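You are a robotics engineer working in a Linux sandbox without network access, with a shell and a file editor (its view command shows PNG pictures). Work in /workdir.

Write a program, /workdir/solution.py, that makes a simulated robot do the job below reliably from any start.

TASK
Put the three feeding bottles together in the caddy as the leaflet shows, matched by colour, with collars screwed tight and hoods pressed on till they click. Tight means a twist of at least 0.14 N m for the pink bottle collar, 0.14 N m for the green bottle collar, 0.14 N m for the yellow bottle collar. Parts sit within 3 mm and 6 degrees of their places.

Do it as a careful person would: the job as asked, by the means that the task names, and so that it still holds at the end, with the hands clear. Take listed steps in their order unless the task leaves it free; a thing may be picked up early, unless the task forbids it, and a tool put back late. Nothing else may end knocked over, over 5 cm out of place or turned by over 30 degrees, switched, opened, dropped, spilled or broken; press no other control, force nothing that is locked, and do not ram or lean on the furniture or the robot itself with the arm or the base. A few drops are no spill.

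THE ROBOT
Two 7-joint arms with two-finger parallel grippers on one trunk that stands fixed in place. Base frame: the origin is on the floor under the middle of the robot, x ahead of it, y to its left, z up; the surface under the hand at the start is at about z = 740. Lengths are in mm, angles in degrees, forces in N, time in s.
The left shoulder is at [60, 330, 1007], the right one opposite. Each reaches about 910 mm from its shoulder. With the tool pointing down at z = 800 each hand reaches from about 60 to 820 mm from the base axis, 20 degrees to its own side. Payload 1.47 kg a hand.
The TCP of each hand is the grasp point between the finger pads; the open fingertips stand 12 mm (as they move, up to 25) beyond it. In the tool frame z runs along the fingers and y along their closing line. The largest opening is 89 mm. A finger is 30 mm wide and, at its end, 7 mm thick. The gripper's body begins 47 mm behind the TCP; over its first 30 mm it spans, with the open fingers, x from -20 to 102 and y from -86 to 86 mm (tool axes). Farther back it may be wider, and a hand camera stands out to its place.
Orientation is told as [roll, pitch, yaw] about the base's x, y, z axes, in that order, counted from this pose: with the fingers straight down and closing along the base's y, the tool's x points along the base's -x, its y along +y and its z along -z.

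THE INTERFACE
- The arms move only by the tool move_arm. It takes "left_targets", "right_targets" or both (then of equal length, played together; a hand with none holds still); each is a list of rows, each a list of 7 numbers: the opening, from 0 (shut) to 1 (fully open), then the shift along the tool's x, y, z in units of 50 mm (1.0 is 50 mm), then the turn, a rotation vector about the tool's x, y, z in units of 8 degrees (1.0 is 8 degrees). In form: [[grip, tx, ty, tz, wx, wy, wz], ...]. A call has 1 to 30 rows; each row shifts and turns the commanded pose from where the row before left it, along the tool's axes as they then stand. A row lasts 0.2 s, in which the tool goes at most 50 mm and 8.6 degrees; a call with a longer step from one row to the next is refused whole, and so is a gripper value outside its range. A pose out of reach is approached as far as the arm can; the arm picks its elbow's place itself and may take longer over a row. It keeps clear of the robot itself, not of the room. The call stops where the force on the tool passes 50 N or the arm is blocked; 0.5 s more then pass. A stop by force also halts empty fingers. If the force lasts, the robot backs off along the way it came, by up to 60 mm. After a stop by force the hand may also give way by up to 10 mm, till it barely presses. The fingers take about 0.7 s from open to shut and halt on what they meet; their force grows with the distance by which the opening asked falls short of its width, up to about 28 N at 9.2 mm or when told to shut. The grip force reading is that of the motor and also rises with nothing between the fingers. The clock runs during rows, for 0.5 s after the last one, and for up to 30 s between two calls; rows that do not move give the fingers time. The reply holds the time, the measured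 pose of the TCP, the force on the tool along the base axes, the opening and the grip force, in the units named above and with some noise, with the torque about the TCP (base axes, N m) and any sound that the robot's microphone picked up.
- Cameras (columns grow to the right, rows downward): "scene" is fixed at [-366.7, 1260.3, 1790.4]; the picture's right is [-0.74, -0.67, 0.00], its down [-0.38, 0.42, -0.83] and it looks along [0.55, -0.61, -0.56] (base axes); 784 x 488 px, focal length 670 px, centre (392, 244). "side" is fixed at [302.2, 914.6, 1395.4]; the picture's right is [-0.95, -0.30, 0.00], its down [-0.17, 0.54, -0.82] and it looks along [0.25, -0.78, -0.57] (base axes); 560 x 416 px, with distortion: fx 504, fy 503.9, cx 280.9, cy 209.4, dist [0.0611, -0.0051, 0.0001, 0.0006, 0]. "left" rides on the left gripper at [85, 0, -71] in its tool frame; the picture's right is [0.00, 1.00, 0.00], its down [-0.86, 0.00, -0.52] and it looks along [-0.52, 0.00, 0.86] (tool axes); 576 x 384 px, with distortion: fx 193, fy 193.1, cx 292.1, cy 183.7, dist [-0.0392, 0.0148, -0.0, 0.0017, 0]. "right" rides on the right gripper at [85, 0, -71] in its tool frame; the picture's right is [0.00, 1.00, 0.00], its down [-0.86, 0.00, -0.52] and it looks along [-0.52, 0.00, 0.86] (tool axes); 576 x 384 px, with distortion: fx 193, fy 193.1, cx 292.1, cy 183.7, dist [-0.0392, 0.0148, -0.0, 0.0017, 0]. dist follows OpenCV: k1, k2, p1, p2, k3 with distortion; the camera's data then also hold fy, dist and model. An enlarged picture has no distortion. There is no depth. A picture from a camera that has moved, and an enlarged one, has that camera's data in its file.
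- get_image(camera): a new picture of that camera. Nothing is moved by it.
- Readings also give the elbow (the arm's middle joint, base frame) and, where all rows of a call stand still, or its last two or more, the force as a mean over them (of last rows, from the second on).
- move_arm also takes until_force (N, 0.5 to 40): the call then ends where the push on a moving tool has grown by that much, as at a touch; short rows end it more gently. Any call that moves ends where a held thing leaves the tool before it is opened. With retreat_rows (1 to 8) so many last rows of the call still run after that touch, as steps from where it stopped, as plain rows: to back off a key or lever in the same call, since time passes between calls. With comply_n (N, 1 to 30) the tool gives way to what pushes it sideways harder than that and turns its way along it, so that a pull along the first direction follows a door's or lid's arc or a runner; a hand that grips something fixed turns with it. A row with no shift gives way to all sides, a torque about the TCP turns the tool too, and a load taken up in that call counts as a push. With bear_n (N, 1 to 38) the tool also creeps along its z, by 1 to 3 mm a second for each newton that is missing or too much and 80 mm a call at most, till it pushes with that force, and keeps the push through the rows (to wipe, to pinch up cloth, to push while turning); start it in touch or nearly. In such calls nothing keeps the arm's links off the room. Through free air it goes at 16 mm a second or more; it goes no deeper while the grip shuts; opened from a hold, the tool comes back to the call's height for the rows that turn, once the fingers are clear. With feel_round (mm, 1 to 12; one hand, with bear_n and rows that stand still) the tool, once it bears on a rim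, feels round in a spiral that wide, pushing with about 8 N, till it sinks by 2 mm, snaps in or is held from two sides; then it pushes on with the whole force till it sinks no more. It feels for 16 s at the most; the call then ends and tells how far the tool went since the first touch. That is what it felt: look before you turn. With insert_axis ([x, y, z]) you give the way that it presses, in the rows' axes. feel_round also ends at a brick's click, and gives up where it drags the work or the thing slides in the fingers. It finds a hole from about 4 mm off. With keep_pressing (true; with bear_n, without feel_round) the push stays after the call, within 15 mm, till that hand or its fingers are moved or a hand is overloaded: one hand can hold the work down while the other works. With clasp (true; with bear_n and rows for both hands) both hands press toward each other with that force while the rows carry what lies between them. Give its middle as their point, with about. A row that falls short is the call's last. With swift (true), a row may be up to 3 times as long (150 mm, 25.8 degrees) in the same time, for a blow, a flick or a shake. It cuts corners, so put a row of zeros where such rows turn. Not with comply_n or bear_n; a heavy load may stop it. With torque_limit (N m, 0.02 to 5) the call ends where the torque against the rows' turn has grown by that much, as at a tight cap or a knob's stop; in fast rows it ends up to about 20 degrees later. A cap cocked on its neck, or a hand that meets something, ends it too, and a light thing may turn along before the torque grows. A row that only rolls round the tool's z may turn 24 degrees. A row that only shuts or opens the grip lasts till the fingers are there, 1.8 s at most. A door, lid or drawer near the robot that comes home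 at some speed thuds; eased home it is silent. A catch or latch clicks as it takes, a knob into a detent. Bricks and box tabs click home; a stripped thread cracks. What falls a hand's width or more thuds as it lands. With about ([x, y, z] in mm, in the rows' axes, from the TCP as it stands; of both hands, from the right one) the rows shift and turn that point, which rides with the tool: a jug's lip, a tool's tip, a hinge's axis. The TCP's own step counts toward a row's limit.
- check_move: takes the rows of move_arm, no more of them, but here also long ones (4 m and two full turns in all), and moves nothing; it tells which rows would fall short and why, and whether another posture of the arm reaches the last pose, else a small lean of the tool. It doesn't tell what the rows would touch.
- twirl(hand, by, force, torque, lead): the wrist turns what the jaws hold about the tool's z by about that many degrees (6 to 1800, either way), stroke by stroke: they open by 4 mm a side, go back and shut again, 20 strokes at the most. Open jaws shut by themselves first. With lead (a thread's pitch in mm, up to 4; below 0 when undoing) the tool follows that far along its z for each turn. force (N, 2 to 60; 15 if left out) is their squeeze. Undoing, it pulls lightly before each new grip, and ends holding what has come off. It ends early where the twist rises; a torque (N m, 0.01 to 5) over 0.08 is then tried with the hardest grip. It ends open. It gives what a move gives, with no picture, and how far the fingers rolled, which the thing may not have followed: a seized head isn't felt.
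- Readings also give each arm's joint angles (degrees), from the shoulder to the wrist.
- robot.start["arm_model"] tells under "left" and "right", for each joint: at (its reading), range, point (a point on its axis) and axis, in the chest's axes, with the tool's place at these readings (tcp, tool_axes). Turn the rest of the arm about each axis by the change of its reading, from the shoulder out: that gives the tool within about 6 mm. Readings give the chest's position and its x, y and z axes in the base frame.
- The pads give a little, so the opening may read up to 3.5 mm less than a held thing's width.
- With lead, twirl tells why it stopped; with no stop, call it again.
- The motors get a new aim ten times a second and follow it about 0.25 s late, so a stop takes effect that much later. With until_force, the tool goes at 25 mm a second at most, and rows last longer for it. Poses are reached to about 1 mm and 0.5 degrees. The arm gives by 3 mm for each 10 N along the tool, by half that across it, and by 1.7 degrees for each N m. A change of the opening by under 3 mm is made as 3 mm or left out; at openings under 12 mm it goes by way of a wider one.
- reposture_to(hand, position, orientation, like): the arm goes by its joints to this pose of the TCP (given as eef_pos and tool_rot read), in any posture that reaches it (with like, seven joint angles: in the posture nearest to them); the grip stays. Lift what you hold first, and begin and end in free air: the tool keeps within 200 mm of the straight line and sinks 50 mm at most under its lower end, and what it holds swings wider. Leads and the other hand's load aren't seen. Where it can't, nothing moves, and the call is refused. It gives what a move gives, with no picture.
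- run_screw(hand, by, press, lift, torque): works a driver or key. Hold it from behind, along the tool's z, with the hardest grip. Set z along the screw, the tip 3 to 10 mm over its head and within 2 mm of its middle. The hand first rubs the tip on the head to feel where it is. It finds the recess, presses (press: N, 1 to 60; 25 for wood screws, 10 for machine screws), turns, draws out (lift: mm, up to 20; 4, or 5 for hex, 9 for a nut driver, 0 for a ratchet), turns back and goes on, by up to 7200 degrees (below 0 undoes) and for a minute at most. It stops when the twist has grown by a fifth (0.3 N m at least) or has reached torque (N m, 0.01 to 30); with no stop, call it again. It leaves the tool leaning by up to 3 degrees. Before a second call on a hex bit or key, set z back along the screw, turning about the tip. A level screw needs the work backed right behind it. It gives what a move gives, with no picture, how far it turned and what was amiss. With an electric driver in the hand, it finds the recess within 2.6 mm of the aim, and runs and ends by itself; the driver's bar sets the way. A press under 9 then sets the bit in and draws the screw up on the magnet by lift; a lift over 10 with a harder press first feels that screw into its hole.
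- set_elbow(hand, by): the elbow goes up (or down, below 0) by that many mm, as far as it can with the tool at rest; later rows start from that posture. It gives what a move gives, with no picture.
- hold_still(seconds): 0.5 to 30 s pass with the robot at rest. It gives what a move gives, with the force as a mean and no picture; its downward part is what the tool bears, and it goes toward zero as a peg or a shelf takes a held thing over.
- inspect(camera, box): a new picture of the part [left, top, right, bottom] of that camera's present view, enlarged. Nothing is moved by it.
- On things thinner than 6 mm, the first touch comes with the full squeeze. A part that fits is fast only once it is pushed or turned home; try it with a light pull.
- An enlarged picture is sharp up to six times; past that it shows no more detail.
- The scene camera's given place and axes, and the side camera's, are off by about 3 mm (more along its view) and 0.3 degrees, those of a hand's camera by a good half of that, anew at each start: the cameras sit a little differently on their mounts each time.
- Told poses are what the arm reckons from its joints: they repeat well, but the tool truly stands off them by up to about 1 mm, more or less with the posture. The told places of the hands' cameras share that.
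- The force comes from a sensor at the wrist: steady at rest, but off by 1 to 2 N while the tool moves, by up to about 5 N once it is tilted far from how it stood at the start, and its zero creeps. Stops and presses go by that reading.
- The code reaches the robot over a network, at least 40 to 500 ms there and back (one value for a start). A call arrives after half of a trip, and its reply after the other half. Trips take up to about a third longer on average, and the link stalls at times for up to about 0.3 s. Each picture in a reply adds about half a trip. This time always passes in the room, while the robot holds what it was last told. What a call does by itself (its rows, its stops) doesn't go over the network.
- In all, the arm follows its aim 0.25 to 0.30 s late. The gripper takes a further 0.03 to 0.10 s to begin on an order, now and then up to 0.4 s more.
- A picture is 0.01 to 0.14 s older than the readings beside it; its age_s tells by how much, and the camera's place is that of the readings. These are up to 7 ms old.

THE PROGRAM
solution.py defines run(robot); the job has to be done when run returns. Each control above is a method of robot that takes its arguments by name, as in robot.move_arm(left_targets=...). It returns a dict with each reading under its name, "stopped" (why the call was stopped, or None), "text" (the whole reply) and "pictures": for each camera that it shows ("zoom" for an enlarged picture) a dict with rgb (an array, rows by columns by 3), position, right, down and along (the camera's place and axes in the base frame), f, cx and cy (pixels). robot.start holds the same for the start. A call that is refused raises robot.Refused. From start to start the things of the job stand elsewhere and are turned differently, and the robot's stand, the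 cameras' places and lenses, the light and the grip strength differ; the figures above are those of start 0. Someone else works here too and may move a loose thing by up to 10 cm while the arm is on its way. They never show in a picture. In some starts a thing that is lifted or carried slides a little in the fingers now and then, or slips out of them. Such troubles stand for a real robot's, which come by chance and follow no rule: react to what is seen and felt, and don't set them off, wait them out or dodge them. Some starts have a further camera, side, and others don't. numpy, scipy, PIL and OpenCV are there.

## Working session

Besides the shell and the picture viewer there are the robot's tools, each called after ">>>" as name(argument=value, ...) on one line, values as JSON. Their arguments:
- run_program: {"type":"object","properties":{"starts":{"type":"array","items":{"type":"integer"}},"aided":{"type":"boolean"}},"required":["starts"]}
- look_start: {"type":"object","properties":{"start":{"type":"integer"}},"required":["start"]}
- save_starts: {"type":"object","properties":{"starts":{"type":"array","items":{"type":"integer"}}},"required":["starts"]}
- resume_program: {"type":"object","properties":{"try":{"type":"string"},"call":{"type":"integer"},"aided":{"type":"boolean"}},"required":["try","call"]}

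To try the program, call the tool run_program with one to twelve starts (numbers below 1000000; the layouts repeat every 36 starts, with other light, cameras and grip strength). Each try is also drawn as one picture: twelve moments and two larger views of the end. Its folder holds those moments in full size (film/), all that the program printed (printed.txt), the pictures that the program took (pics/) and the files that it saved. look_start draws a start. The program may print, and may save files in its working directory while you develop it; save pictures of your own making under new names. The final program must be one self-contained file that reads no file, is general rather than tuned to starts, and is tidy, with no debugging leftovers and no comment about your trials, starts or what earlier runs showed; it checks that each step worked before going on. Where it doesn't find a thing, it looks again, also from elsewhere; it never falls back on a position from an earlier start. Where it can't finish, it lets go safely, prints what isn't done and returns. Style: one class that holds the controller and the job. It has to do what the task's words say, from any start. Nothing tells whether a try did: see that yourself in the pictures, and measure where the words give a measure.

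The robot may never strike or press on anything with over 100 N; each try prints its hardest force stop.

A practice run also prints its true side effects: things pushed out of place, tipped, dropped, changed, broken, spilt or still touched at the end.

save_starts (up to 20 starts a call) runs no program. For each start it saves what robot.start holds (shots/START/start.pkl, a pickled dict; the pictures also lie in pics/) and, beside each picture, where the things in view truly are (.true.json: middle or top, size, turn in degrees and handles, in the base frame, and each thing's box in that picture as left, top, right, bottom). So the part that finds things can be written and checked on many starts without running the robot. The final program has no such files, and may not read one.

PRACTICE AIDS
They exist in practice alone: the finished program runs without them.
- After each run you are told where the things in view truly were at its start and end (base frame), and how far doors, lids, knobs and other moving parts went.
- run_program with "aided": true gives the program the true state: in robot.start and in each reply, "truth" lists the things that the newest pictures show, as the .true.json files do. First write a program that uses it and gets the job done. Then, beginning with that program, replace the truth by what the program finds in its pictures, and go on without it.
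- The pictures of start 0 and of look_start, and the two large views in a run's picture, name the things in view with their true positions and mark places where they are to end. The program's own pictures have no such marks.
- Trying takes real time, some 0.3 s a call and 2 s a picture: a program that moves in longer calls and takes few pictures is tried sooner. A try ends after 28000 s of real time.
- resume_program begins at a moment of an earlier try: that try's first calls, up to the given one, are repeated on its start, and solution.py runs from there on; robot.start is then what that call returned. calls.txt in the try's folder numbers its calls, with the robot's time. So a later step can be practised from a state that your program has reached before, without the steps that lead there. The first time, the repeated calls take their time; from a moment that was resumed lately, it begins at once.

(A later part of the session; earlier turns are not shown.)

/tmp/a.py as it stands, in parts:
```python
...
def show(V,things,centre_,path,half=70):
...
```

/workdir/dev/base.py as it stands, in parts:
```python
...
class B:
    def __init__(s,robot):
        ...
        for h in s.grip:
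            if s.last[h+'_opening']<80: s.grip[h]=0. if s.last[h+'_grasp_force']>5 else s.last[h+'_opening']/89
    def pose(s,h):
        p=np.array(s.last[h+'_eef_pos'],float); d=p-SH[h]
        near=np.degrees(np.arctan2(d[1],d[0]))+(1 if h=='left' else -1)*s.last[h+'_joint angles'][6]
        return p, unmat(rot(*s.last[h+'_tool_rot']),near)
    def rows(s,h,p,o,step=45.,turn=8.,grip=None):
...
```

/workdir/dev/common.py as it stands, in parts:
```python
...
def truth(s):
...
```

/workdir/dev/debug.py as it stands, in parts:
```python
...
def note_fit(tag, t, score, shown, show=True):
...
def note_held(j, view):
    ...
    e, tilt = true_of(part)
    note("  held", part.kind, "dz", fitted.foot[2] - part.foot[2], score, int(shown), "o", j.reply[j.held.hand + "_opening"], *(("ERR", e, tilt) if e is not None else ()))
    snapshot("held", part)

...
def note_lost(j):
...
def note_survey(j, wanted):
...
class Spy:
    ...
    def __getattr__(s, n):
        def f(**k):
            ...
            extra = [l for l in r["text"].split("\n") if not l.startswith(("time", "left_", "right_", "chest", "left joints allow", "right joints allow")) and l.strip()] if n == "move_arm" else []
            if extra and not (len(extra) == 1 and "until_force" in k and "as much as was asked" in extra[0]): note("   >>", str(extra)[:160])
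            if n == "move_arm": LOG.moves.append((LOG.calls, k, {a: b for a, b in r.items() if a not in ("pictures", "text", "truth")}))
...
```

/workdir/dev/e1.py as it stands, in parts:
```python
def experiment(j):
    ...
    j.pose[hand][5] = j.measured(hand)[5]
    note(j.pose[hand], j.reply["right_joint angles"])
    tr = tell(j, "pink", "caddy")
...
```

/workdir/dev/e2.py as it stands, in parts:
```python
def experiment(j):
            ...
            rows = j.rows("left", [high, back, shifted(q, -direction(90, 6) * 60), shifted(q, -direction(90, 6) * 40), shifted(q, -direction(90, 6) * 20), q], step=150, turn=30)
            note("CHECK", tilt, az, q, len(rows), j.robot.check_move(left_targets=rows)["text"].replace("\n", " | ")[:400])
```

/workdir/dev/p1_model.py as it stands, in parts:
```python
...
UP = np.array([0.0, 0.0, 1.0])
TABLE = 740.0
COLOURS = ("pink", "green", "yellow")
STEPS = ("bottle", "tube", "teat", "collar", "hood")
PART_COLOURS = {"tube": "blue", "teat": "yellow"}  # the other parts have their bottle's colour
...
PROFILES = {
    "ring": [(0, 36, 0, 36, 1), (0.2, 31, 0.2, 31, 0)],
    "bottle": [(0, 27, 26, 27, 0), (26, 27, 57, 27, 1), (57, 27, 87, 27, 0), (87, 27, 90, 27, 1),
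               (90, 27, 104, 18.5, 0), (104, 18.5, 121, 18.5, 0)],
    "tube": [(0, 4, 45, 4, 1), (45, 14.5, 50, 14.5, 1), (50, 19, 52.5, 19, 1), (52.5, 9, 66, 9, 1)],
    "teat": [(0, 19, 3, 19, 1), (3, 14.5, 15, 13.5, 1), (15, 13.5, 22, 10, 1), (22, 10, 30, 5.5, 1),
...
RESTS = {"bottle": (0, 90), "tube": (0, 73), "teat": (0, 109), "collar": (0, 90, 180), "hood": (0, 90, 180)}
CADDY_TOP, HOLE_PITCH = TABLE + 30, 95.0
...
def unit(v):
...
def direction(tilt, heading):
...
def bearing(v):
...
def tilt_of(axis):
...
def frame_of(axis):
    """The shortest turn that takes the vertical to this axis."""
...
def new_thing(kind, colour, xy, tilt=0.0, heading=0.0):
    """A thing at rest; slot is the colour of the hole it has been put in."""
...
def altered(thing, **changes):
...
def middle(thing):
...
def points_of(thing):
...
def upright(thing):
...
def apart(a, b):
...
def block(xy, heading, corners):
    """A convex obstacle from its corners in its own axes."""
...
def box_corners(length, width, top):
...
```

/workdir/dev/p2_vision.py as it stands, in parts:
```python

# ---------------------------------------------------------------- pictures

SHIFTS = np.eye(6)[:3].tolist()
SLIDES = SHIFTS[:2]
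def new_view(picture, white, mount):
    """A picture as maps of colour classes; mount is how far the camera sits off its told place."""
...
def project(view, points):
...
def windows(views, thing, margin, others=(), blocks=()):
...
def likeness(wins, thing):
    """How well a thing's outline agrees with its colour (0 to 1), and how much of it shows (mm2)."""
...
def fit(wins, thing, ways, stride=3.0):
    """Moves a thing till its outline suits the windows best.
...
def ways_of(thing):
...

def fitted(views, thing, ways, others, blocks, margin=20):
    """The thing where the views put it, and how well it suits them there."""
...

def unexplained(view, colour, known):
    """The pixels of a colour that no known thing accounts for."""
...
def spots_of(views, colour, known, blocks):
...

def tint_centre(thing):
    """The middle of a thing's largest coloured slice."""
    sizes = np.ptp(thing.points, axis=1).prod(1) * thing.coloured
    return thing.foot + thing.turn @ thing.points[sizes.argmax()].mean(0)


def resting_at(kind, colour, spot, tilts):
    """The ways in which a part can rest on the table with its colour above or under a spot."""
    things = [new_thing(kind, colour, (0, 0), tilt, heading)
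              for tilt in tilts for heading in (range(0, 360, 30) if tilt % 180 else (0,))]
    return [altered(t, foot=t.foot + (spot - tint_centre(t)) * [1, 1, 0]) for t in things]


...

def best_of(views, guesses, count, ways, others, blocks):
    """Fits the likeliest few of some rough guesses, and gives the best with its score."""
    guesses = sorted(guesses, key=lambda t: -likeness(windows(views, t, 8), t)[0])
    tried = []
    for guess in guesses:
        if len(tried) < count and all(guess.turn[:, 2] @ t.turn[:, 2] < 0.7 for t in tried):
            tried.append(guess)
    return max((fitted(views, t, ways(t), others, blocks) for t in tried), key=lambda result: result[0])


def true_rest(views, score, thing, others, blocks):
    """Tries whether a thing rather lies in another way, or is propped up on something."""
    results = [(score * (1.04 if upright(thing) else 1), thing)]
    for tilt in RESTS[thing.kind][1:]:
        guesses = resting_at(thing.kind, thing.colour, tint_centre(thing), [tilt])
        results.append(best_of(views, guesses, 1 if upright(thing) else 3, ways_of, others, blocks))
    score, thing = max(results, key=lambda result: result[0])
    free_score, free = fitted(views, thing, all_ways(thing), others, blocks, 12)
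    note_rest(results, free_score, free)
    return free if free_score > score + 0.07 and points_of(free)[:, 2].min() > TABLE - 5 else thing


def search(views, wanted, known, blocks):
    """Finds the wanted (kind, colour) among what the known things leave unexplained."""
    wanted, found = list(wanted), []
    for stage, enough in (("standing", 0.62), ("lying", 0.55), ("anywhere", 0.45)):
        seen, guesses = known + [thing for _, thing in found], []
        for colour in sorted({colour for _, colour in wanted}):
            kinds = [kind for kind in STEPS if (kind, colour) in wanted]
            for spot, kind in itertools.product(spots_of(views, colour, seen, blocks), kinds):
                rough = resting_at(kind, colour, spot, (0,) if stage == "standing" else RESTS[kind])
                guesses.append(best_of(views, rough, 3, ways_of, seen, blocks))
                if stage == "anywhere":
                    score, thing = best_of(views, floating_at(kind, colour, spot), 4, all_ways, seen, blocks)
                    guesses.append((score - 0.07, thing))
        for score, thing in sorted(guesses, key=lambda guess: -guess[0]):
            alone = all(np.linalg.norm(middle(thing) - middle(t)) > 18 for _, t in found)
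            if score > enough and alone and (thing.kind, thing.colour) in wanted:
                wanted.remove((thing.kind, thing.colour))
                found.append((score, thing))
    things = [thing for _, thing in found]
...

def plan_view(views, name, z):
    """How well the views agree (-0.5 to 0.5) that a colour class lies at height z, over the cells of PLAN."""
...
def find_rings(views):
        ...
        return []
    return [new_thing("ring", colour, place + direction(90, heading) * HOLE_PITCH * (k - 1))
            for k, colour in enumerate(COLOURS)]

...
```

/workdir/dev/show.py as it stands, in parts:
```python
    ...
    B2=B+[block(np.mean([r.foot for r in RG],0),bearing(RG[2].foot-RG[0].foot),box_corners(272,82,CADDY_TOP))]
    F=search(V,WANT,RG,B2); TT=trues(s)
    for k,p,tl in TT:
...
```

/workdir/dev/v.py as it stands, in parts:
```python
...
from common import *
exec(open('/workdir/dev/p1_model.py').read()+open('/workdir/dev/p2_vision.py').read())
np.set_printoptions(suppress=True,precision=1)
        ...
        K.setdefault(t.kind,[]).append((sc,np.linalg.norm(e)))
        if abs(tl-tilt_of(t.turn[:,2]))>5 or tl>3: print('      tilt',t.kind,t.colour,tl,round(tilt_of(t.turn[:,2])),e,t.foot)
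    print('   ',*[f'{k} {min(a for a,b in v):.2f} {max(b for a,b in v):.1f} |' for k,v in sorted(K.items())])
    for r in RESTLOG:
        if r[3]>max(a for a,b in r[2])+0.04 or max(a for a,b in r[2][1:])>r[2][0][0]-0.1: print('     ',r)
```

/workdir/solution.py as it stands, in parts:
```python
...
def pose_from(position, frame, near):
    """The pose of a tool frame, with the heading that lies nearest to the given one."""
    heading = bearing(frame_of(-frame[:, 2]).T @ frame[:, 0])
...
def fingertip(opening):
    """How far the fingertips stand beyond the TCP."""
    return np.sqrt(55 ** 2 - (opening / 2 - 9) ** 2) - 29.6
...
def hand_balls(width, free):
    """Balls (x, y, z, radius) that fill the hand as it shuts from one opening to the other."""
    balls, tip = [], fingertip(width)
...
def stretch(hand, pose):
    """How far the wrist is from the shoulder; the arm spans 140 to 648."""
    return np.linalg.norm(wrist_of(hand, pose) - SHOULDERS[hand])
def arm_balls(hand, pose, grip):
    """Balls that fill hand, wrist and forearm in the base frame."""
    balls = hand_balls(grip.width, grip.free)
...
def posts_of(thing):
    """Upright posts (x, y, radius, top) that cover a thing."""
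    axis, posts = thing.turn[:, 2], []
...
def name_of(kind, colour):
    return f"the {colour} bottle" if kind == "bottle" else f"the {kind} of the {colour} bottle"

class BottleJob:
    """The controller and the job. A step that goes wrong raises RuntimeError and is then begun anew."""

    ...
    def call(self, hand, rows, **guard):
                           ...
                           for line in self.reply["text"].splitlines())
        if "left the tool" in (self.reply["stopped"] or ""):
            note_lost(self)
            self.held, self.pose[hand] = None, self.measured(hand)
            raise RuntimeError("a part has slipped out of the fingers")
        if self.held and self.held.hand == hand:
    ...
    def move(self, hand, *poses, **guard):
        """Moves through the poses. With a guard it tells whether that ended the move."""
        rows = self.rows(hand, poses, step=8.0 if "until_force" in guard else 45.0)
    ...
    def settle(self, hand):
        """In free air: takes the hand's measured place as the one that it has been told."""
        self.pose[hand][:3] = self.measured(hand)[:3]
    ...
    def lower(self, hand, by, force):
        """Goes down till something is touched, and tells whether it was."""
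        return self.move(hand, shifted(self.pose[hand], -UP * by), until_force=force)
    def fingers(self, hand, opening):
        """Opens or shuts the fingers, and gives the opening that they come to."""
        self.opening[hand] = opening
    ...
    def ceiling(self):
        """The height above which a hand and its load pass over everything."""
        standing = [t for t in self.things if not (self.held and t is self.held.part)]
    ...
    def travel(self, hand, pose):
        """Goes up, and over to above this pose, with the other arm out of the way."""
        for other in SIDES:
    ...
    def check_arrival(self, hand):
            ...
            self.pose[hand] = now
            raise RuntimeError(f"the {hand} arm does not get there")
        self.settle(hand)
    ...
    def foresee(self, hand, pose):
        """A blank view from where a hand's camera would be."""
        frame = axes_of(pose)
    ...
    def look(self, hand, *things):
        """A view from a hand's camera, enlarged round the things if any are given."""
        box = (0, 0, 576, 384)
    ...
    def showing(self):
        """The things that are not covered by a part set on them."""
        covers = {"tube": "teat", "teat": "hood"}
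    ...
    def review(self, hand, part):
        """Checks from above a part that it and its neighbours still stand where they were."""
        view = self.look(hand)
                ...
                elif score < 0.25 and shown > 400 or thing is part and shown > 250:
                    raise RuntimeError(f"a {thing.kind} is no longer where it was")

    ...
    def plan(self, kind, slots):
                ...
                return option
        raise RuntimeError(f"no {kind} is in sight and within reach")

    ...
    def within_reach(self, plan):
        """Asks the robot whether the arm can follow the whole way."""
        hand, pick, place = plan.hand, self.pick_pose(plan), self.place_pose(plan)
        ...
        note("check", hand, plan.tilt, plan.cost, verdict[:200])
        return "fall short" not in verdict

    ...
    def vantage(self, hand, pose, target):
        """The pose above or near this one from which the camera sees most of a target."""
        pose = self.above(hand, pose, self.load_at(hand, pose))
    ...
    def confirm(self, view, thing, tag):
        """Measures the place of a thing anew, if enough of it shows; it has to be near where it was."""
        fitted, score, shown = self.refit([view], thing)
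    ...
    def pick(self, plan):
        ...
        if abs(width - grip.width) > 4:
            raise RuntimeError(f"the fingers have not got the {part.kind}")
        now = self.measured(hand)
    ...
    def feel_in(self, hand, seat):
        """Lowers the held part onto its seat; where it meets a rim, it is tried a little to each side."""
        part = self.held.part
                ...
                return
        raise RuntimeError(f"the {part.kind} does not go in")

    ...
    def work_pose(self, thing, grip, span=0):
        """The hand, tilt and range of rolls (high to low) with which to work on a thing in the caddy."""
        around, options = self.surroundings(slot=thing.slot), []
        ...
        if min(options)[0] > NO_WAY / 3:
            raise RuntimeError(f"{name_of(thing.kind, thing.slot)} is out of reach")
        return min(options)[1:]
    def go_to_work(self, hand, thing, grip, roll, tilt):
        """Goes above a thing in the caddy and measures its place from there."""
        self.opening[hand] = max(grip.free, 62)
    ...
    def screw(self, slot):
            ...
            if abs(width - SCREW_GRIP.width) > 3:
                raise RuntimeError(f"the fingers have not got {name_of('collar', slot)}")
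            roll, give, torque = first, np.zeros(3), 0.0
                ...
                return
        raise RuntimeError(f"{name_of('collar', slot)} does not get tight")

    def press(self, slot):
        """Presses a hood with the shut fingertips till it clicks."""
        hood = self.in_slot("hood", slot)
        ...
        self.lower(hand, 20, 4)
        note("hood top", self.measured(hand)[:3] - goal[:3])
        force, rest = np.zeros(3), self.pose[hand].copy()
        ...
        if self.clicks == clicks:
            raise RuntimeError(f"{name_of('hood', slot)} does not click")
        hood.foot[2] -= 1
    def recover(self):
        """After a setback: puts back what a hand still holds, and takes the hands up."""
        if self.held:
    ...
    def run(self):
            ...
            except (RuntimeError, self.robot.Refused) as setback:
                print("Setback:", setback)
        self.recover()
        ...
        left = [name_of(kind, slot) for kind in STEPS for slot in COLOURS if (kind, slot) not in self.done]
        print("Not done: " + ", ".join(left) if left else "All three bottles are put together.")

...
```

View /workdir/tmp/m.png

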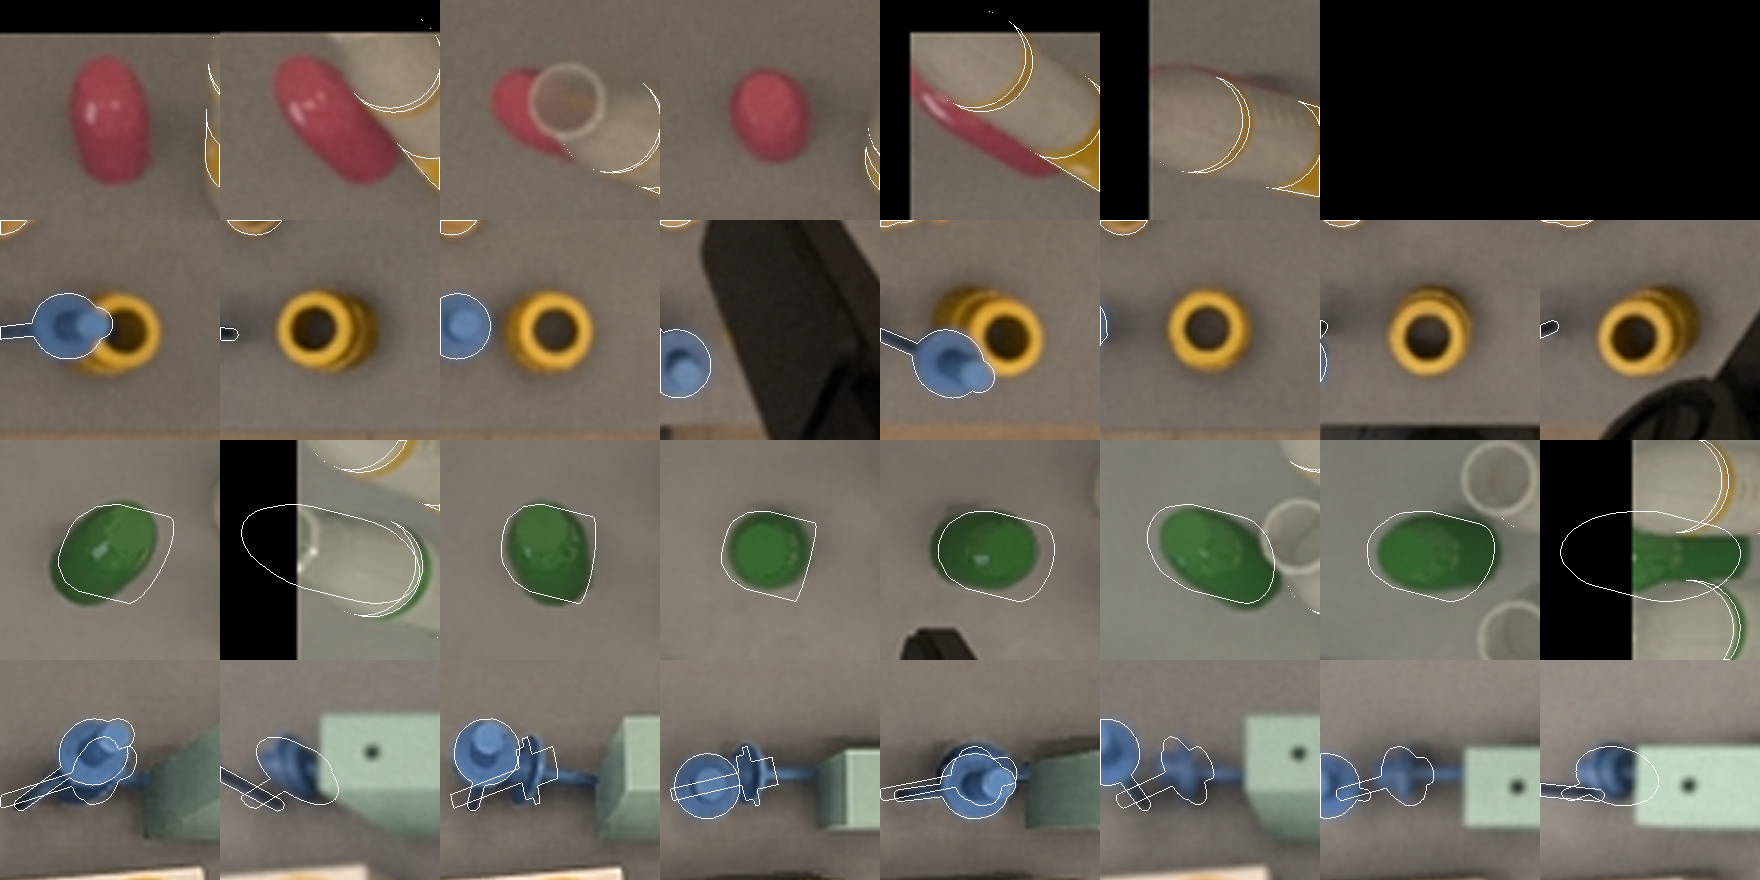

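```bash
cd /workdir && python - <<'EOF'
s=open('dev/p2_vision.py').read()
a=s.index('def fitted(views'); b=s.index('def unexplained')
s=s[:a]+'''def judged(views, thing, ways, others, blocks, margin=20):
    """How well a thing suits the views once it is fitted to them, and the thing as fitted."""
    thing = fit(windows(views, thing, margin, others, blocks), thing, ways(thing))
    score, shown = likeness(windows(views, thing, 8, others, blocks), thing)
    return score * min(1, shown / 500), thing


def best_scored(results):
    return max(results, key=lambda result: result[0])


'''+s[b:]
a=s.index('def best_of'); b=s.index('def plan_view')
s=s[:a]+'''def best_of(views, guesses, count, ways, others, blocks):
    """Fits the likeliest few of some rough guesses at one spot, and gives the best with its score."""
    wins, tried = windows(views, guesses[0], 50, others, blocks), []
    for guess in sorted(guesses, key=lambda t: -likeness(wins, t)[0]):
        if len(tried) < count and all(guess.turn[:, 2] @ t.turn[:, 2] < 0.7 for t in tried):
            tried.append(guess)
    return best_scored(judged(views, t, ways, others, blocks) for t in tried)


def true_rest(views, thing, others, blocks):
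    """Tries whether a thing rather rests in another way, or is propped up on something."""
    results = []
    for tilt in RESTS[thing.kind]:
        guesses = resting_at(thing.kind, thing.colour, tint_centre(thing), [tilt])
        score, guess = best_of(views, guesses, 1 if upright(thing) else 5, ways_of, others, blocks)
        results.append((score + 0.02 * (tilt == 0), guess))
    score, rested = best_scored(results)
    free_score, free = best_scored(judged(views, t, all_ways, others, blocks, 12) for t in (thing, rested))
    note_rest(results, free_score, free)
    raised = middle(free)[2] - middle(rested)[2] > 4
    askew = abs(tilt_of(free.turn[:, 2]) - tilt_of(rested.turn[:, 2])) > 12
    propped = (raised or askew) and free_score > score + 0.04 and points_of(free)[:, 2].min() > TABLE - 5
    return free if propped else rested


def guesses_for(views, stage, wanted, known, blocks):
    """Scored guesses at the unexplained patches of colour."""
    for colour in sorted({colour for _, colour in wanted}):
        kinds = [kind for kind in STEPS if (kind, colour) in wanted and (stage != "bottles" or kind == "bottle")]
        for spot, kind in itertools.product(spots_of(views, colour, known, blocks) if kinds else [], kinds):
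            rests = (0,) if stage in ("bottles", "standing") else RESTS[kind]
            yield best_of(views, resting_at(kind, colour, spot, rests), 3, ways_of, known, blocks)
            if stage == "anywhere":
                score, thing = best_of(views, floating_at(kind, colour, spot), 4, all_ways, known, blocks)
                yield score - 0.05, thing


def search(views, wanted, hints, known, blocks):
    """Finds the wanted (kind, colour): the likelier rests first, for what is found explains what it hides."""
    wanted, found = list(wanted), []
    for stage, enough in (("bottles", 0.6), ("standing", 0.72), ("hinted", 0.66), ("resting", 0.66), ("anywhere", 0.48)):
        if stage == "hinted":
            guesses = [judged(views, t, all_ways, known + found, blocks) for t in hints if (t.kind, t.colour) in wanted]
        else:
            guesses = list(guesses_for(views, stage, wanted, known + found, blocks))
        for score, thing in sorted(guesses, key=lambda guess: -guess[0]):
            alone = all(np.linalg.norm((tint_centre(thing) - tint_centre(t)) * [1, 1, 0.5]) > 24 for t in found)
            if score > enough and alone and (thing.kind, thing.colour) in wanted:
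                wanted.remove((thing.kind, thing.colour))
                found.append(thing)
    for k, thing in enumerate(found):
        found[k] = true_rest(views, thing, known + found[:k] + found[k + 1:], blocks)
    return found


'''+s[b:]
open('dev/p2_vision.py','w').write(s)
EOF
sed -i 's/search(V,WANT,RG,B2)/search(V,WANT,[],RG,B2)/' dev/v.py dev/show.py
sed -i 's/if r\[3\]>max(a for a,b in r\[2\])+0.04 or max(a for a,b in r\[2\]\[1:\])>r\[2\]\[0\]\[0\]-0.1/if r[3]>max(a for a,b in r[2])+0.02 or max(a for a,b in r[2][1:])>r[2][0][0]-0.05/; s/if abs(tl-tilt_of(t.turn\[:,2\]))>5 or tl>3:/if abs(tl-tilt_of(t.turn[:,2]))>5 or tl>3 or (t.kind!="ring" and t.foot[2]!=740):/' dev/v.py
(python dev/v.py 39 58 31 41 70 > tmp/v1.txt 2>&1 &) ; python dev/v.py 47 27 55 35 18; sleep 15; cat tmp/v1.txt; python - <<'EOF'
import sys; sys.path.insert(0,'/workdir/dev')
from common import *
for s in (5,31,34): print(s,[(t['centre'],t['tilt']) for t in truth(s) if 'tube' in t['name']])
EOF
```

```text
47 15 time 1.7 26.2
    bottle 0.73 2.2 | collar 0.76 2.3 | hood 0.84 2.4 | ring 0.36 2.8 | teat 0.83 1.5 | tube 0.82 2.0 |
      ('collar', 'yellow', [(0.78, 0), (0.5, 89), (0.76, 180)], 0.77, 165, [1.0, -1.0, -9.0])
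27 15 time 1.4 14.8
    bottle 0.76 0.6 | collar 0.79 1.3 | hood 0.85 1.4 | ring 0.65 1.9 | teat 0.84 1.8 | tube 0.86 1.6 |
55 15 time 1.4 14.8
    bottle 0.70 1.4 | collar 0.75 0.9 | hood 0.87 0.9 | ring 0.39 1.3 | teat 0.81 0.5 | tube 0.79 0.9 |
35 15 time 1.3 16.5
    bottle 0.72 1.9 | collar 0.76 0.5 | hood 0.88 1.2 | ring 0.52 1.8 | teat 0.84 1.1 | tube 0.83 1.0 |
      ('collar', 'yellow', [(0.78, 0), (0.49, 89), (0.76, 180)], 0.77, 3, [0.0, 0.0, 1.0])
18 15 time 1.4 17.4
    bottle 0.70 1.2 | collar 0.74 2.2 | hood 0.88 1.2 | ring 0.37 2.2 | teat 0.83 1.9 | tube 0.86 1.5 |
      ('bottle', 'yellow', [(0.79, 0), (0.34, 89)], 0.82, 0, [-0.0, -1.0, 2.0])
      ('collar', 'green', [(0.83, 0), (0.63, 89), (0.8, 180)], 0.84, 6, [-1.0, 1.0, 2.0])
      ('collar', 'pink', [(0.79, 0), (0.58, 90), (0.77, 180)], 0.78, 1, [0.0, 0.0, 1.0])
      ('collar', 'yellow', [(0.76, 0), (0.59, 89), (0.76, 180)], 0.75, 8, [0.0, 1.0, 3.0])
39 15 time 1.6 16.1
      tilt tube blue 73 73 [-0.8  1.3] [ 724.8 -176.6  743.8]
    bottle 0.78 1.9 | collar 0.77 1.0 | hood 0.87 1.8 | ring 0.70 1.8 | teat 0.86 1.3 | tube 0.81 1.5 |
      ('collar', 'yellow', [(0.79, 0), (0.51, 89), (0.76, 180)], 0.77, 2, [-0.0, 0.0, 0.0])
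      ('tube', 'blue', [(0.02, 0), (0.81, 73)], 0.85, 72, [69.0, -12.0, -30.0])
58 15 time 1.4 20.0
      tilt tube blue 73 73 [-0.9  1.6] [ 525.7 -144.6  743.8]
    bottle 0.74 2.6 | collar 0.79 1.1 | hood 0.88 1.3 | ring 0.58 0.8 | teat 0.83 1.0 | tube 0.78 1.8 |
      ('tube', 'blue', [(0.3, 0), (0.78, 73)], 0.84, 73, [4.0, 3.0, -32.0])
31 15 time 1.3 16.6
      tilt tube blue 2 4 [-2.5 -1.1] [ 722.8 -175.3  745.8]
      tilt tube blue 73 73 [-2.5 -0.6] [713.  -19.1 743.8]
    bottle 0.78 2.1 | collar 0.77 1.3 | hood 0.86 2.5 | ring 0.49 1.8 | teat 0.86 1.7 | tube 0.81 2.7 |
      ('collar', 'pink', [(0.8, 0), (0.52, 89), (0.76, 180)], 0.78, 2, [0.0, -0.0, 0.0])
      ('tube', 'blue', [(0.79, 0), (0.0, 73)], 0.91, 3, [-2.0, 1.0, 6.0])
      ('collar', 'yellow', [(0.79, 0), (0.5, 89), (0.77, 180)], 0.79, 3, [0.0, 1.0, 2.0])
      ('tube', 'blue', [(0.81, 0), (0.81, 73)], 0.83, 71, [12.0, -37.0, -30.0])
41 15 time 1.3 15.3
    bottle 0.72 1.3 | collar 0.74 2.1 | hood 0.84 1.9 | ring 0.42 1.7 | teat 0.80 1.5 | tube 0.80 2.6 |
      ('tube', 'blue', [(0.84, 0), (0.23, 73)], 0.9, 3, [-1.0, 1.0, 3.0])
      ('teat', 'yellow', [(0.82, 0), (0.61, 109)], 0.85, 0, [-0.0, 0.0, -3.0])
70 15 time 1.3 18.6
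      tilt tube blue 8 11 [-0.4 -1.3] [ 640.6 -119.7  747.4]
    bottle 0.70 2.0 | collar 0.79 1.8 | hood 0.87 1.1 | ring 0.51 0.8 | teat 0.86 1.7 | tube 0.81 1.3 |
      ('bottle', 'yellow', [(0.77, 0), (0.32, 89)], 0.83, 1, [0.0, -1.0, 3.0])
      ('bottle', 'green', [(0.73, 0), (0.27, 89)], 0.77, 1, [-2.0, -1.0, 3.0])
      ('tube', 'blue', [(0.78, 0), (0.37, 73)], 0.86, 11, [-1.0, 3.0, 7.0])
5 [([518.0, 253.0, 773.0], 0), ([700.0, 35.0, 780.0], 2), ([768.0, 118.0, 773.0], 0)]
31 [([714.0, 13.0, 753.0], 73), ([727.0, -173.0, 780.0], 2), ([700.0, 61.0, 773.0], 0)]
34 [([640.0, -112.0, 779.0], 8), ([410.0, -353.0, 773.0], 0), ([581.0, -327.0, 773.0], 0)]
```

```bash
cd /workdir && python - <<'EOF'
s=open('dev/p2_vision.py').read()
s=s.replace('''    return score * min(1, shown / 500), thing
''','''    return score * min(1, shown / 500) * stands_alone(thing, others), thing
''')
s=s.replace('''def judged(views''','''def tint_centre(thing):
    """The middle of a thing's largest coloured slice."""
    sizes = np.ptp(thing.points, axis=1).prod(1) * thing.coloured
    return thing.foot + thing.turn @ thing.points[sizes.argmax()].mean(0)


def stands_alone(thing, others):
    centre = tint_centre(thing)
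    return all(t.slot or np.linalg.norm((centre - tint_centre(t)) * [1, 1, 0.6]) > 22 for t in others)


def judged(views''',1)
a=s.rindex('def tint_centre'); b=s.index('def resting_at')
s=s[:a]+s[b:]
s=s.replace('''            alone = all(np.linalg.norm((tint_centre(thing) - tint_centre(t)) * [1, 1, 0.5]) > 24 for t in found)
            if score > enough and alone and (thing.kind, thing.colour) in wanted:''','''            if score > enough and (thing.kind, thing.colour) in wanted and stands_alone(thing, found):''')
s=s.replace('''    return [new_thing("ring", colour, place + direction(90, heading) * HOLE_PITCH * (k - 1))
            for k, colour in enumerate(COLOURS)]''','''    return [altered(new_thing("ring", colour, place + direction(90, heading) * HOLE_PITCH * (k - 1)), slot=colour)
            for k, colour in enumerate(COLOURS)]''')
open('dev/p2_vision.py','w').write(s)
EOF
cat > dev/p3_job.py <<'EOF'


# ---------------------------------------------------------------- arms
# A pose is [x, y, z, lean towards x, lean towards y, heading]. The heading is that of the tool's x, where
# the camera sits; it is never wrapped, so that the wrist is not wound past its stop.

SIDES = {"left": 1, "right": -1}
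SHOULDERS = {hand: np.array([60.0, side * 330, 1007]) for hand, side in SIDES.items()}
PARKED = {hand: np.array([380.0, side * 500, 1070, 30, 0, 0]) for hand, side in SIDES.items()}
PARKED_JOINTS = [5, -52, -31, 145, -17, 54, -14]
WIDE_OPEN = 89.0
CAMERA_PLACE = np.array([84.4, 0, -70.5])
CAMERA_AXES = np.array([[0, 1, 0], [-0.856, 0, -0.517], [-0.517, 0, 0.856]])
GIVE_DOWN, GIVE_SIDEWAYS = 0.77, 0.25  # mm by which the arm yields to a newton
TILTS = (0, 8, 15, 22, 30, 38, 46, 55, 64, 73, 82, 90, 100, 110, 120, 135, 150, 165, 180)
NO_WAY = 1000.0

# How far up a part the fingertips stay, its width there, the openings that hold it and free it,
# and how far the tool can be tilted against its axis.
GRIPS = {
    "bottle": Record(low=65, width=54, shut=0, free=74, tilt=110),
    "tube": Record(low=55.5, width=18, shut=0, free=44, tilt=100),
    "teat": Record(low=5.5, width=26, shut=25, free=48, tilt=120),
    "collar": Record(low=2, width=50.6, shut=0, free=70, tilt=180),
    "hood": Record(low=9, width=47, shut=46, free=70, tilt=180),
}
SCREW_GRIP = Record(low=14, width=44.5, shut=0, free=62)
PRESS_GRIP = Record(low=50, width=0, shut=0, free=0)
# The slants at which a part may be let go on the table, each with its cost: up to 50 it falls upright.
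SLANTS = {"bottle": {0: 0, 90: 30}, "tube": {0: 0, 73: 5}, "teat": {0: 0, 20: 2, 40: 6, 109: 50},
          "collar": {0: 0, 25: 2, 50: 6, 90: 50}, "hood": {0: 0, 12: 2, 25: 6, 90: 50}}
# The height of each part's foot once it is set in, and how far above that it is lined up.
SEATS = {"bottle": TABLE + 6, "tube": TABLE + 77, "teat": TABLE + 129.5, "collar": TABLE + 121, "hood": TABLE + 129}
LEAD_IN = {"bottle": 46, "tube": 16, "teat": 24, "collar": 20, "hood": 18}
# A part that comes to a stop less far above its seat than this has gone in.
CAUGHT = {"bottle": 20, "tube": 3, "teat": 12, "collar": 4, "hood": 3.5}
THREAD_PITCH, THREAD_TURN = 3.0, 720.0
TIGHT = 0.26  # N m, with a margin over the 0.14 asked for
PATIENCE = 10  # setbacks in a row


def axes_of(pose):
    lean = Rotation.from_rotvec([pose[4], -pose[3], 0], degrees=True)
    return (lean * Rotation.from_euler("z", pose[5], degrees=True)).as_matrix() * [1, -1, -1]


def pose_from(position, frame, near):
    """The pose of a tool frame, with the heading that lies nearest to the given one."""
    heading = bearing(frame_of(-frame[:, 2]).T @ frame[:, 0])
    lean = direction(90, bearing(frame[:, 2]))[:2] * tilt_of(-frame[:, 2])
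    return np.array([*position, *lean, near + (heading - near + 180) % 360 - 180])


def shifted(pose, shift):
    return pose + np.append(shift, [0, 0, 0])


def path_of(start, poses, step=45.0, turn=8.0):
    """The way through some poses in short steps; a pose that is repeated is a short rest."""
    path = [start]
    for pose in poses:
        change = pose - path[-1]
        count = max(np.linalg.norm(change[:3]) / step, (np.hypot(*change[3:5]) + abs(change[5])) / turn, 1)
        path += list(np.linspace(path[-1], pose, int(np.ceil(count - 1e-6)) + 1)[1:])
    return path


def rows_of(path, opening):
    frames = [axes_of(pose) for pose in path]
    return np.array([[opening / WIDE_OPEN, *(a.T @ (q - p)[:3] / 50), *(Rotation.from_matrix(a.T @ b).as_rotvec(degrees=True) / 8)]
                     for p, q, a, b in zip(path, path[1:], frames, frames[1:])]).tolist()


def fingertip(opening):
    """How far the fingertips stand beyond the TCP."""
    return np.sqrt(55 ** 2 - (opening / 2 - 9) ** 2) - 29.6


def grip_pose(hand, thing, grip, roll, tilt):
    """The pose that takes a thing from this side (roll), with the tool tilted against the thing's axis."""
    axis, across, tip = thing.turn[:, 2], thing.turn @ direction(90, roll), fingertip(grip.width)
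    sin, cos = np.sin(np.radians(tilt)), np.cos(np.radians(tilt))
    x, z = across * cos + axis * sin, across * sin - axis * cos
    frame = np.column_stack([x, np.cross(z, x), z])
    aside = np.clip(28 * sin, -7, 7) * (1 if axis[2] > -0.6 else -1)  # a tilted finger holds near its lower corner
    pad = thing.foot + axis * (grip.low + (15 - abs(aside)) * abs(sin) + 8 * abs(cos))
    position = pad - frame @ [-aside, 0, tip - 8]
    position[2] += np.clip(TABLE + 1.5 - (position[2] + tip * z[2] - 15 * abs(x[2])), 0, 7)
    return pose_from(position, frame, bearing(thing.foot - SHOULDERS[hand]))


@functools.lru_cache(None)
def hand_balls(width, free):
    """Balls (x, y, z, radius) that fill the hand as it shuts from one opening to the other."""
    balls, tip = [], fingertip(width)
    for side, x in itertools.product((-1, 1), (-11.5, -4, 4, 11.5)):
        balls += [(x, side * (o / 2 + 4.5), tip - z, 3.8) for o in (width, free) for z in (3.8, 11, 18)]
        balls += [(x * 0.7, side * (free / 2 + 8), tip - z, 7.5) for z in (28, 38, 48)]
    for side, x, k in itertools.product((-1, 1), (-8, 8), (0, 0.5, 1)):
        balls.append((x, side * ((1 - k) * (free / 2 + 14) + k * (52 + 0.36 * free)), (1 - k) * (tip - 58) - k * 54, 13))
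    balls += [(x, y, z, 24) for x in (-15, 15) for y in (-34, 0, 34) for z in (-70, -100, -135)]
    balls += [(x, y, -70, 26) for x in (50, 82) for y in (-10, 10)]
    balls += [(0, 0, z, 50) for z in (-175, -210, -245)]
    return np.array(balls, float)


def wrist_of(hand, pose):
    along = axes_of(pose)[:, 2]
    outward = unit((pose[:3] - SHOULDERS[hand]) * [1, 1, 0])
    outward = outward * max(-along[2], 0.05) + UP * (along @ outward)
    return pose[:3] - 247 * along - 76 * unit(outward - along * (outward @ along))


def stretch(hand, pose):
    """How far the wrist is from the shoulder; the arm spans 140 to 648."""
    return np.linalg.norm(wrist_of(hand, pose) - SHOULDERS[hand])


def arm_balls(hand, pose, grip):
    """Balls that fill hand, wrist and forearm in the base frame."""
    balls = hand_balls(grip.width, grip.free)
    wrist = wrist_of(hand, pose)
    forearm = wrist + np.outer((0, 60, 120, 180), unit(SHOULDERS[hand] + UP * 60 - wrist))
    return np.vstack([balls[:, :3] @ axes_of(pose).T + pose[:3], forearm]), np.append(balls[:, 3], [56] * 4)


def raised(hand, pose, ceiling, load):
    """The pose raised till the hand and its load are above the ceiling."""
    centres, radii = arm_balls(hand, pose, PRESS_GRIP)
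    lowest = min((centres[:-3, 2] - radii[:-3]).min(), points_of(load)[:, 2].min() if load else np.inf)
    return shifted(pose, UP * max(0.0, ceiling - lowest))


def posts_of(thing):
    """Upright posts (x, y, radius, top) that cover a thing."""
    axis, posts = thing.turn[:, 2], []
    for z0, r0, z1, r1, _ in PROFILES[thing.kind]:
        for k in np.linspace(0, 1, 2 + int((z1 - z0) * np.hypot(*axis[:2]) / 10)):
            centre, radius = thing.foot + axis * (z0 + k * (z1 - z0)), r0 + k * (r1 - r0)
            posts.append((*centre[:2], radius, centre[2] + radius * np.hypot(*axis[:2])))
    return posts


def clearance(centres, radii, blocks, posts=()):
    posts = np.array([*posts, (0, 0, 0, 0)])
    sideways = np.maximum(cdist(centres[:, :2], posts[:, :2]) - posts[:, 2], 0)
    gaps = np.hypot(sideways, np.maximum(centres[:, 2:] - posts[:, 3], 0)).min(1)
    for solid in blocks:
        gaps = np.minimum(gaps, (centres @ solid.planes[:, :3].T + solid.planes[:, 3]).max(1))
    return (gaps - radii).min()


def grip_cost(hand, thing, grip, roll, tilt, around, lifting=True):
    """How awkward it is to hold a thing like this: leaning, twisted, far, near or cramped."""
    pose = grip_pose(hand, thing, grip, roll, tilt)
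    outward = bearing(pose[:3] - SHOULDERS[hand])
    twist, lean = abs(pose[5] - outward), np.hypot(*pose[3:5])
    if twist > 155 or lean > 85 or stretch(hand, pose) > 636:
        return NO_WAY
    spans = stretch(hand, pose), stretch(hand, raised(hand, pose, around.ceiling, thing if lifting else None))
    centres, radii = arm_balls(hand, pose, grip)
    if max(spans) > 638 or min(spans) < 185 or (centres[:, 2] - radii * np.where(radii > 8, 1.3, 1)).min() < TABLE + 0.5:
        return NO_WAY
    gap = clearance(centres, radii, around.blocks, around.posts)
    askew = abs((bearing(pose[3:5]) - outward + 180) % 360 - 180)
    rolled = abs(axes_of(pose)[2, 1])
    return (0.25 * lean + 0.003 * lean * askew + 40 * rolled + 0.03 * twist + 0.3 * max(0, twist - 120)
            + 0.15 * max(0, max(spans) - 600) + 0.1 * max(0, 280 - min(spans))
            + 0.5 * max(0, 14 - max(gap, 0)) ** 2 + NO_WAY * (gap < 1))


def roll_costs(hand, thing, grip, tilt, around, lifting=True):
    """The cost of each side from which a hand can come to a thing."""
    first = bearing(thing.foot - SHOULDERS[hand]) if upright(thing) else bearing(thing.turn[2])
    return {roll: grip_cost(hand, thing, grip, roll, tilt, around, lifting) for roll in first + np.arange(-180, 180, 15)}


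def best_grips(thing, tilts, around):
    """The best cost and roll for each hand and tilt with which a part can be held."""
    grips = {(hand, tilt): min((cost, roll) for roll, cost in roll_costs(hand, thing, GRIPS[thing.kind], tilt, around).items())
             for hand, tilt in itertools.product(SIDES, tilts)}
    return {key: grip for key, grip in grips.items() if grip[0] < NO_WAY}


def free_spots(hand, around):
    """The roomiest places on the table that are handy for an arm."""
    def worth(spot):
        room = clearance(spot[None], 0, around.blocks, around.posts)
        return min(room, 130) - 0.12 * np.linalg.norm(spot[:2] - [500, SIDES[hand] * 120])

    return sorted(np.array(list(itertools.product(range(430, 700, 50), range(-550, 551, 50), [TABLE + 5]))), key=worth)[-3:]


def name_of(kind, colour):
    return f"the {colour} bottle" if kind == "bottle" else f"the {kind} of the {colour} bottle"


class BottleJob:
    """The controller and the job. A step that goes wrong raises RuntimeError and is then begun anew."""

    def __init__(self, robot):
        self.robot = robot
        self.reply = robot.start
        self.pose = {}  # where each hand has been told to be
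        for hand, side in SIDES.items():
            outward = bearing(self.reply[hand + "_eef_pos"] - SHOULDERS[hand])
            self.pose[hand] = self.measured(hand, outward + side * self.reply[hand + "_joint angles"][6])
        self.opening = dict.fromkeys(SIDES, WIDE_OPEN)
        self.white, self.mount, self.lens = {}, {}, {}
        self.things, self.fixtures = [], []
        self.held = None
        self.clicked = False
        self.turned = dict.fromkeys(COLOURS, 0.0)
        self.tries = collections.Counter()
        self.done = set()

    # ------------------------------------------------------------ moving

    def measured(self, hand, heading=None):
        frame = Rotation.from_euler("xyz", self.reply[hand + "_tool_rot"], degrees=True).as_matrix() * [-1, 1, -1]
        return pose_from(self.reply[hand + "_eef_pos"], frame, self.pose[hand][5] if heading is None else heading)

    def load(self, hand, pose):
        """The part in a hand as it would be with the hand at this pose."""
        if not (self.held and self.held.hand == hand):
            return None
        frame = axes_of(pose)
        return altered(self.held.part, foot=pose[:3] + frame @ self.held.foot, turn=frame @ self.held.turn)

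    def listen(self, reply):
        self.clicked |= any(line.startswith("heard") and ("snap" in line or "click" in line)
                            for line in reply["text"].splitlines())
        return reply

    def move(self, hand, *poses, **guard):
        """Moves through the poses. With a guard it tells whether that ended the move."""
        path = path_of(self.pose[hand], poses, step=8.0 if "until_force" in guard else 45.0)
        for k in range(0, len(path) - 1, 30):
            leg = path[k:k + 31]
            self.reply = self.listen(self.robot.move_arm(**{hand + "_targets": rows_of(leg, self.opening[hand])}, **guard))
            stopped, now = self.reply["stopped"], self.measured(hand, leg[len(leg) // 2][5])
            self.pose[hand] = now if stopped else leg[-1].copy()
            if stopped and "left the tool" in stopped:
                note_lost(self)
                self.held = None
                raise RuntimeError("a part has slipped out of the fingers")
            load = self.load(hand, now)
            if load:
                self.held.part.foot, self.held.part.turn = load.foot, load.turn
            if stopped and not guard:
                raise RuntimeError(f"the {hand} arm has been stopped ({stopped})")
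            if stopped:
                if "until_force" in guard:
                    self.pose[hand][3:] = leg[-1][3:]
                return True
        return False

    def settle(self, hand):
        """In free air: takes the hand's measured place as the one that it has been told."""
        self.pose[hand][:3] = self.reply[hand + "_eef_pos"]

    def nudge(self, hand, shift):
        goal = shifted(self.pose[hand], shift)
        self.move(hand, goal, goal)

    def lower(self, hand, by, force):
        """Goes down till something is touched, and tells whether it was."""
        return self.move(hand, shifted(self.pose[hand], -UP * by), until_force=force)

    def fingers(self, hand, opening):
        """Opens or shuts the fingers, and gives the opening that they come to."""
        self.opening[hand] = opening
        self.move(hand, self.pose[hand])
        return self.reply[hand + "_opening"]

    def force(self, hand, zero=np.zeros(3)):
        """The force on the tool, less a reading in free air that is given in the tool's axes."""
        return self.reply[hand + "_force"] - axes_of(self.measured(hand)) @ zero

    def free_force(self, hand):
        self.move(hand, *[self.pose[hand]] * 3)
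        return self.force(hand) @ axes_of(self.measured(hand))

    def ceiling(self):
        """The height above which a hand and its load pass over everything."""
        standing = [t for t in self.things if not (self.held and t is self.held.part)]
        return max([TABLE + 121] + [post[3] for t in standing for post in posts_of(t)]) + 28

    def above(self, hand, pose):
        return raised(hand, pose, self.ceiling(), self.load(hand, pose))

    def room_at(self, hand, pose):
        """How far a hand and its load are from the rack and the leaflet."""
        load = self.load(hand, pose)
        room = clearance(*arm_balls(hand, pose, SCREW_GRIP), self.fixtures)
        return min(room, clearance(points_of(load), 0, self.fixtures)) if load else room

    def rise(self, hand):
        high = self.above(hand, self.pose[hand])
        if high[2] > self.pose[hand][2] + 2:
            self.move(hand, high)
        self.settle(hand)

    def route(self, hand, goal):
        """A way above everything to a pose, drawn back towards the robot if the leaflet is near it."""
        start = self.pose[hand]
        enough = min(25, self.room_at(hand, start) - 3, self.room_at(hand, goal) - 3)
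        for limit in (1200, 800, 720, 640, 560):
            turns = [np.append(limit, pose[1:]) for pose in (start, goal) if pose[0] > limit]
            path = [self.above(hand, pose) for pose in path_of(start, turns + [goal], 42, 7.5)[1:]]
            if min(self.room_at(hand, pose) for pose in path) > enough:
                break
        return path

    def travel(self, hand, pose):
        """Goes up, and over to above this pose, with the other arm out of the way."""
        for other in SIDES:
            if other != hand and pose is not PARKED[hand] and not self.parked(other):
                self.park(other)
        self.rise(hand)
        goal = self.above(hand, pose)
        for _ in range(2):
            self.move(hand, *self.route(hand, goal), goal)
            now = self.measured(hand)
            if np.linalg.norm(now[:3] - goal[:3]) < 10 and np.abs(axes_of(now) - axes_of(goal)).max() < 0.03:
                return self.settle(hand)
            self.pose[hand] = now
        raise RuntimeError(f"the {hand} arm does not get there")

    def parked(self, hand):
        return np.linalg.norm(self.pose[hand] - PARKED[hand]) < 15

    def park(self, hand):
        self.travel(hand, PARKED[hand])
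        if np.abs(np.subtract(self.reply[hand + "_joint angles"], PARKED_JOINTS)).max() > 25:
            note("reposture", hand, np.array(self.reply[hand + "_joint angles"]))
            with contextlib.suppress(self.robot.Refused):
                self.reply = self.robot.reposture_to(hand=hand, position=list(self.reply[hand + "_eef_pos"]),
                                                     orientation=list(self.reply[hand + "_tool_rot"]), like=PARKED_JOINTS)
                self.pose[hand] = self.measured(hand)
            note("   now", np.array(self.reply[hand + "_joint angles"]), self.pose[hand])

    # ------------------------------------------------------------ looking

    def picture(self, hand, box=(0, 0, 576, 384)):
        return self.listen(self.robot.inspect(camera=hand, box=[int(v) for v in box]))["pictures"]["zoom"]

    def foresee(self, hand, pose):
        """A blank view from where a hand's camera would be."""
        frame = axes_of(pose)
        right, down, along = CAMERA_AXES @ frame.T
        blank = dict(self.lens[hand], rgb=np.ones((384, 576, 3)), position=pose[:3] + frame @ CAMERA_PLACE,
                     right=right, down=down, along=along)
        return new_view(blank, np.ones(3), np.zeros(3))

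    def look(self, hand, *things):
        """A view from a hand's camera, enlarged round the things if any are given."""
        box = (0, 0, 576, 384)
        if things:
            pixels = project(self.foresee(hand, self.pose[hand]), np.vstack([points_of(t) for t in things]))
            low, high = pixels.min(0) - 16, pixels.max(0) + 16
            half = np.clip(((high - low) / [6, 4]).max(), 20, 96) * np.array([3, 2])
            centre = np.clip((low + high) / 2, half, [576, 384] - half)
            box = (*(centre - half), *(centre + half))
        return new_view(self.picture(hand, box), self.white[hand], self.mount[hand])

    def blocks(self):
        rings = [t.foot for t in self.things if t.kind == "ring"]
        caddy = [block(np.mean(rings, 0), bearing(rings[2] - rings[0]), box_corners(272, 82, CADDY_TOP))] if rings else []
        return self.fixtures + caddy

    def in_slot(self, kind, slot):
        return next((t for t in self.things if t.kind == kind and t.slot == slot), None)

    def slot_under(self, thing):
        return next((t.slot for t in self.things if t.kind == "ring" and apart(t, thing) < 36), None)

    def seated(self, kind, slot):
        """A part as it is to sit in a slot."""
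        under = self.in_slot("bottle", slot) or self.in_slot("ring", slot)
        part = new_thing(kind, PART_COLOURS.get(kind, slot), under.foot)
        part.foot[2] = SEATS[kind]
        return part

    def showing(self):
        """The things that are not covered by a part set on them."""
        covers = {"tube": "teat", "teat": "hood"}
        return [t for t in self.things if not (t.slot and self.in_slot(covers.get(t.kind), t.slot))]

    def refit(self, views, thing, ways=SLIDES):
        """The thing where the views put it, how well it suits them there, and how much of it should show."""
        others, blocks = [t for t in self.showing() if t is not thing], self.blocks()
        shown = likeness(windows(views, thing, 8, others, blocks), thing)[1]
        for margin in (14, 6) if shown > 40 else ():
            thing = fit(windows(views, thing, margin, others, blocks), thing, ways, margin / 5)
        return thing, likeness(windows(views, thing, 8, others, blocks), thing)[0], shown

    def confirm(self, views, thing, ways=SLIDES, within=8):
        """Measures the place of a thing anew, if enough of it shows; it has to be near where it was."""
        seen, score, shown = self.refit(views, thing, ways)
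        note_fit(seen, score, shown, thing)
        if shown > 150:
            if score < 0.4 or apart(seen, thing) > within:
                raise RuntimeError(f"a {thing.kind} is not where it should be")
            thing.foot, thing.turn = seen.foot, seen.turn

    def vantage(self, hand, pose, target):
        """The pose above or near this one from which the camera sees most of a target."""
        pose = self.above(hand, pose)
        best = -1, pose
        for back in (0, -40, 60, -100, 120, -170, 170):
            there = shifted(pose, -direction(90, pose[5]) * back)
            if best[0] < 350 * (1 + bool(self.held)) and 185 < stretch(hand, there) < 638 and self.room_at(hand, there) > 20:
                others = [self.load(hand, there) if self.held and t is self.held.part else t for t in self.showing()]
                shown = likeness(windows([self.foresee(hand, there)], target, 6, others, self.blocks()), target)[1]
                best = (shown, there) if shown > 1.25 * best[0] else best
        return best[1]

    def calibrate(self, hand, pictures):
        self.white[hand] = table_colour(pictures)
        self.lens[hand] = {key: pictures[0][key] for key in ("f", "cx", "cy")}
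        view = new_view(self.picture(hand, (166, 150, 418, 318)), self.white[hand], np.zeros(3))
        now = self.measured(hand)
        self.mount[hand] = mount_offset(view, now[:3], axes_of(now))
        note("mount", hand, self.mount[hand])

    def overview(self):
        """Views of the table from eight places, which differ a little from one time to the next."""
        aside = direction(90, 137 * self.tries["overview"]) * [25, 45, 0] * bool(self.tries["overview"])
        self.tries["overview"] += 1
        for hand in sorted(SIDES, key=self.parked):
            self.opening[hand] = WIDE_OPEN
            self.park(hand)
        views = []
        for hand, side in SIDES.items():
            pictures = []
            for x, y in ((400, 430), (400, 130), (620, 130), (620, 430)):
                self.move(hand, shifted(np.array([x, side * y, 1070, 33, 0, 0]), aside))
                pictures.append(self.picture(hand))
            if hand not in self.mount:
                self.calibrate(hand, pictures)
            views += [new_view(picture, self.white[hand], self.mount[hand]) for picture in pictures]
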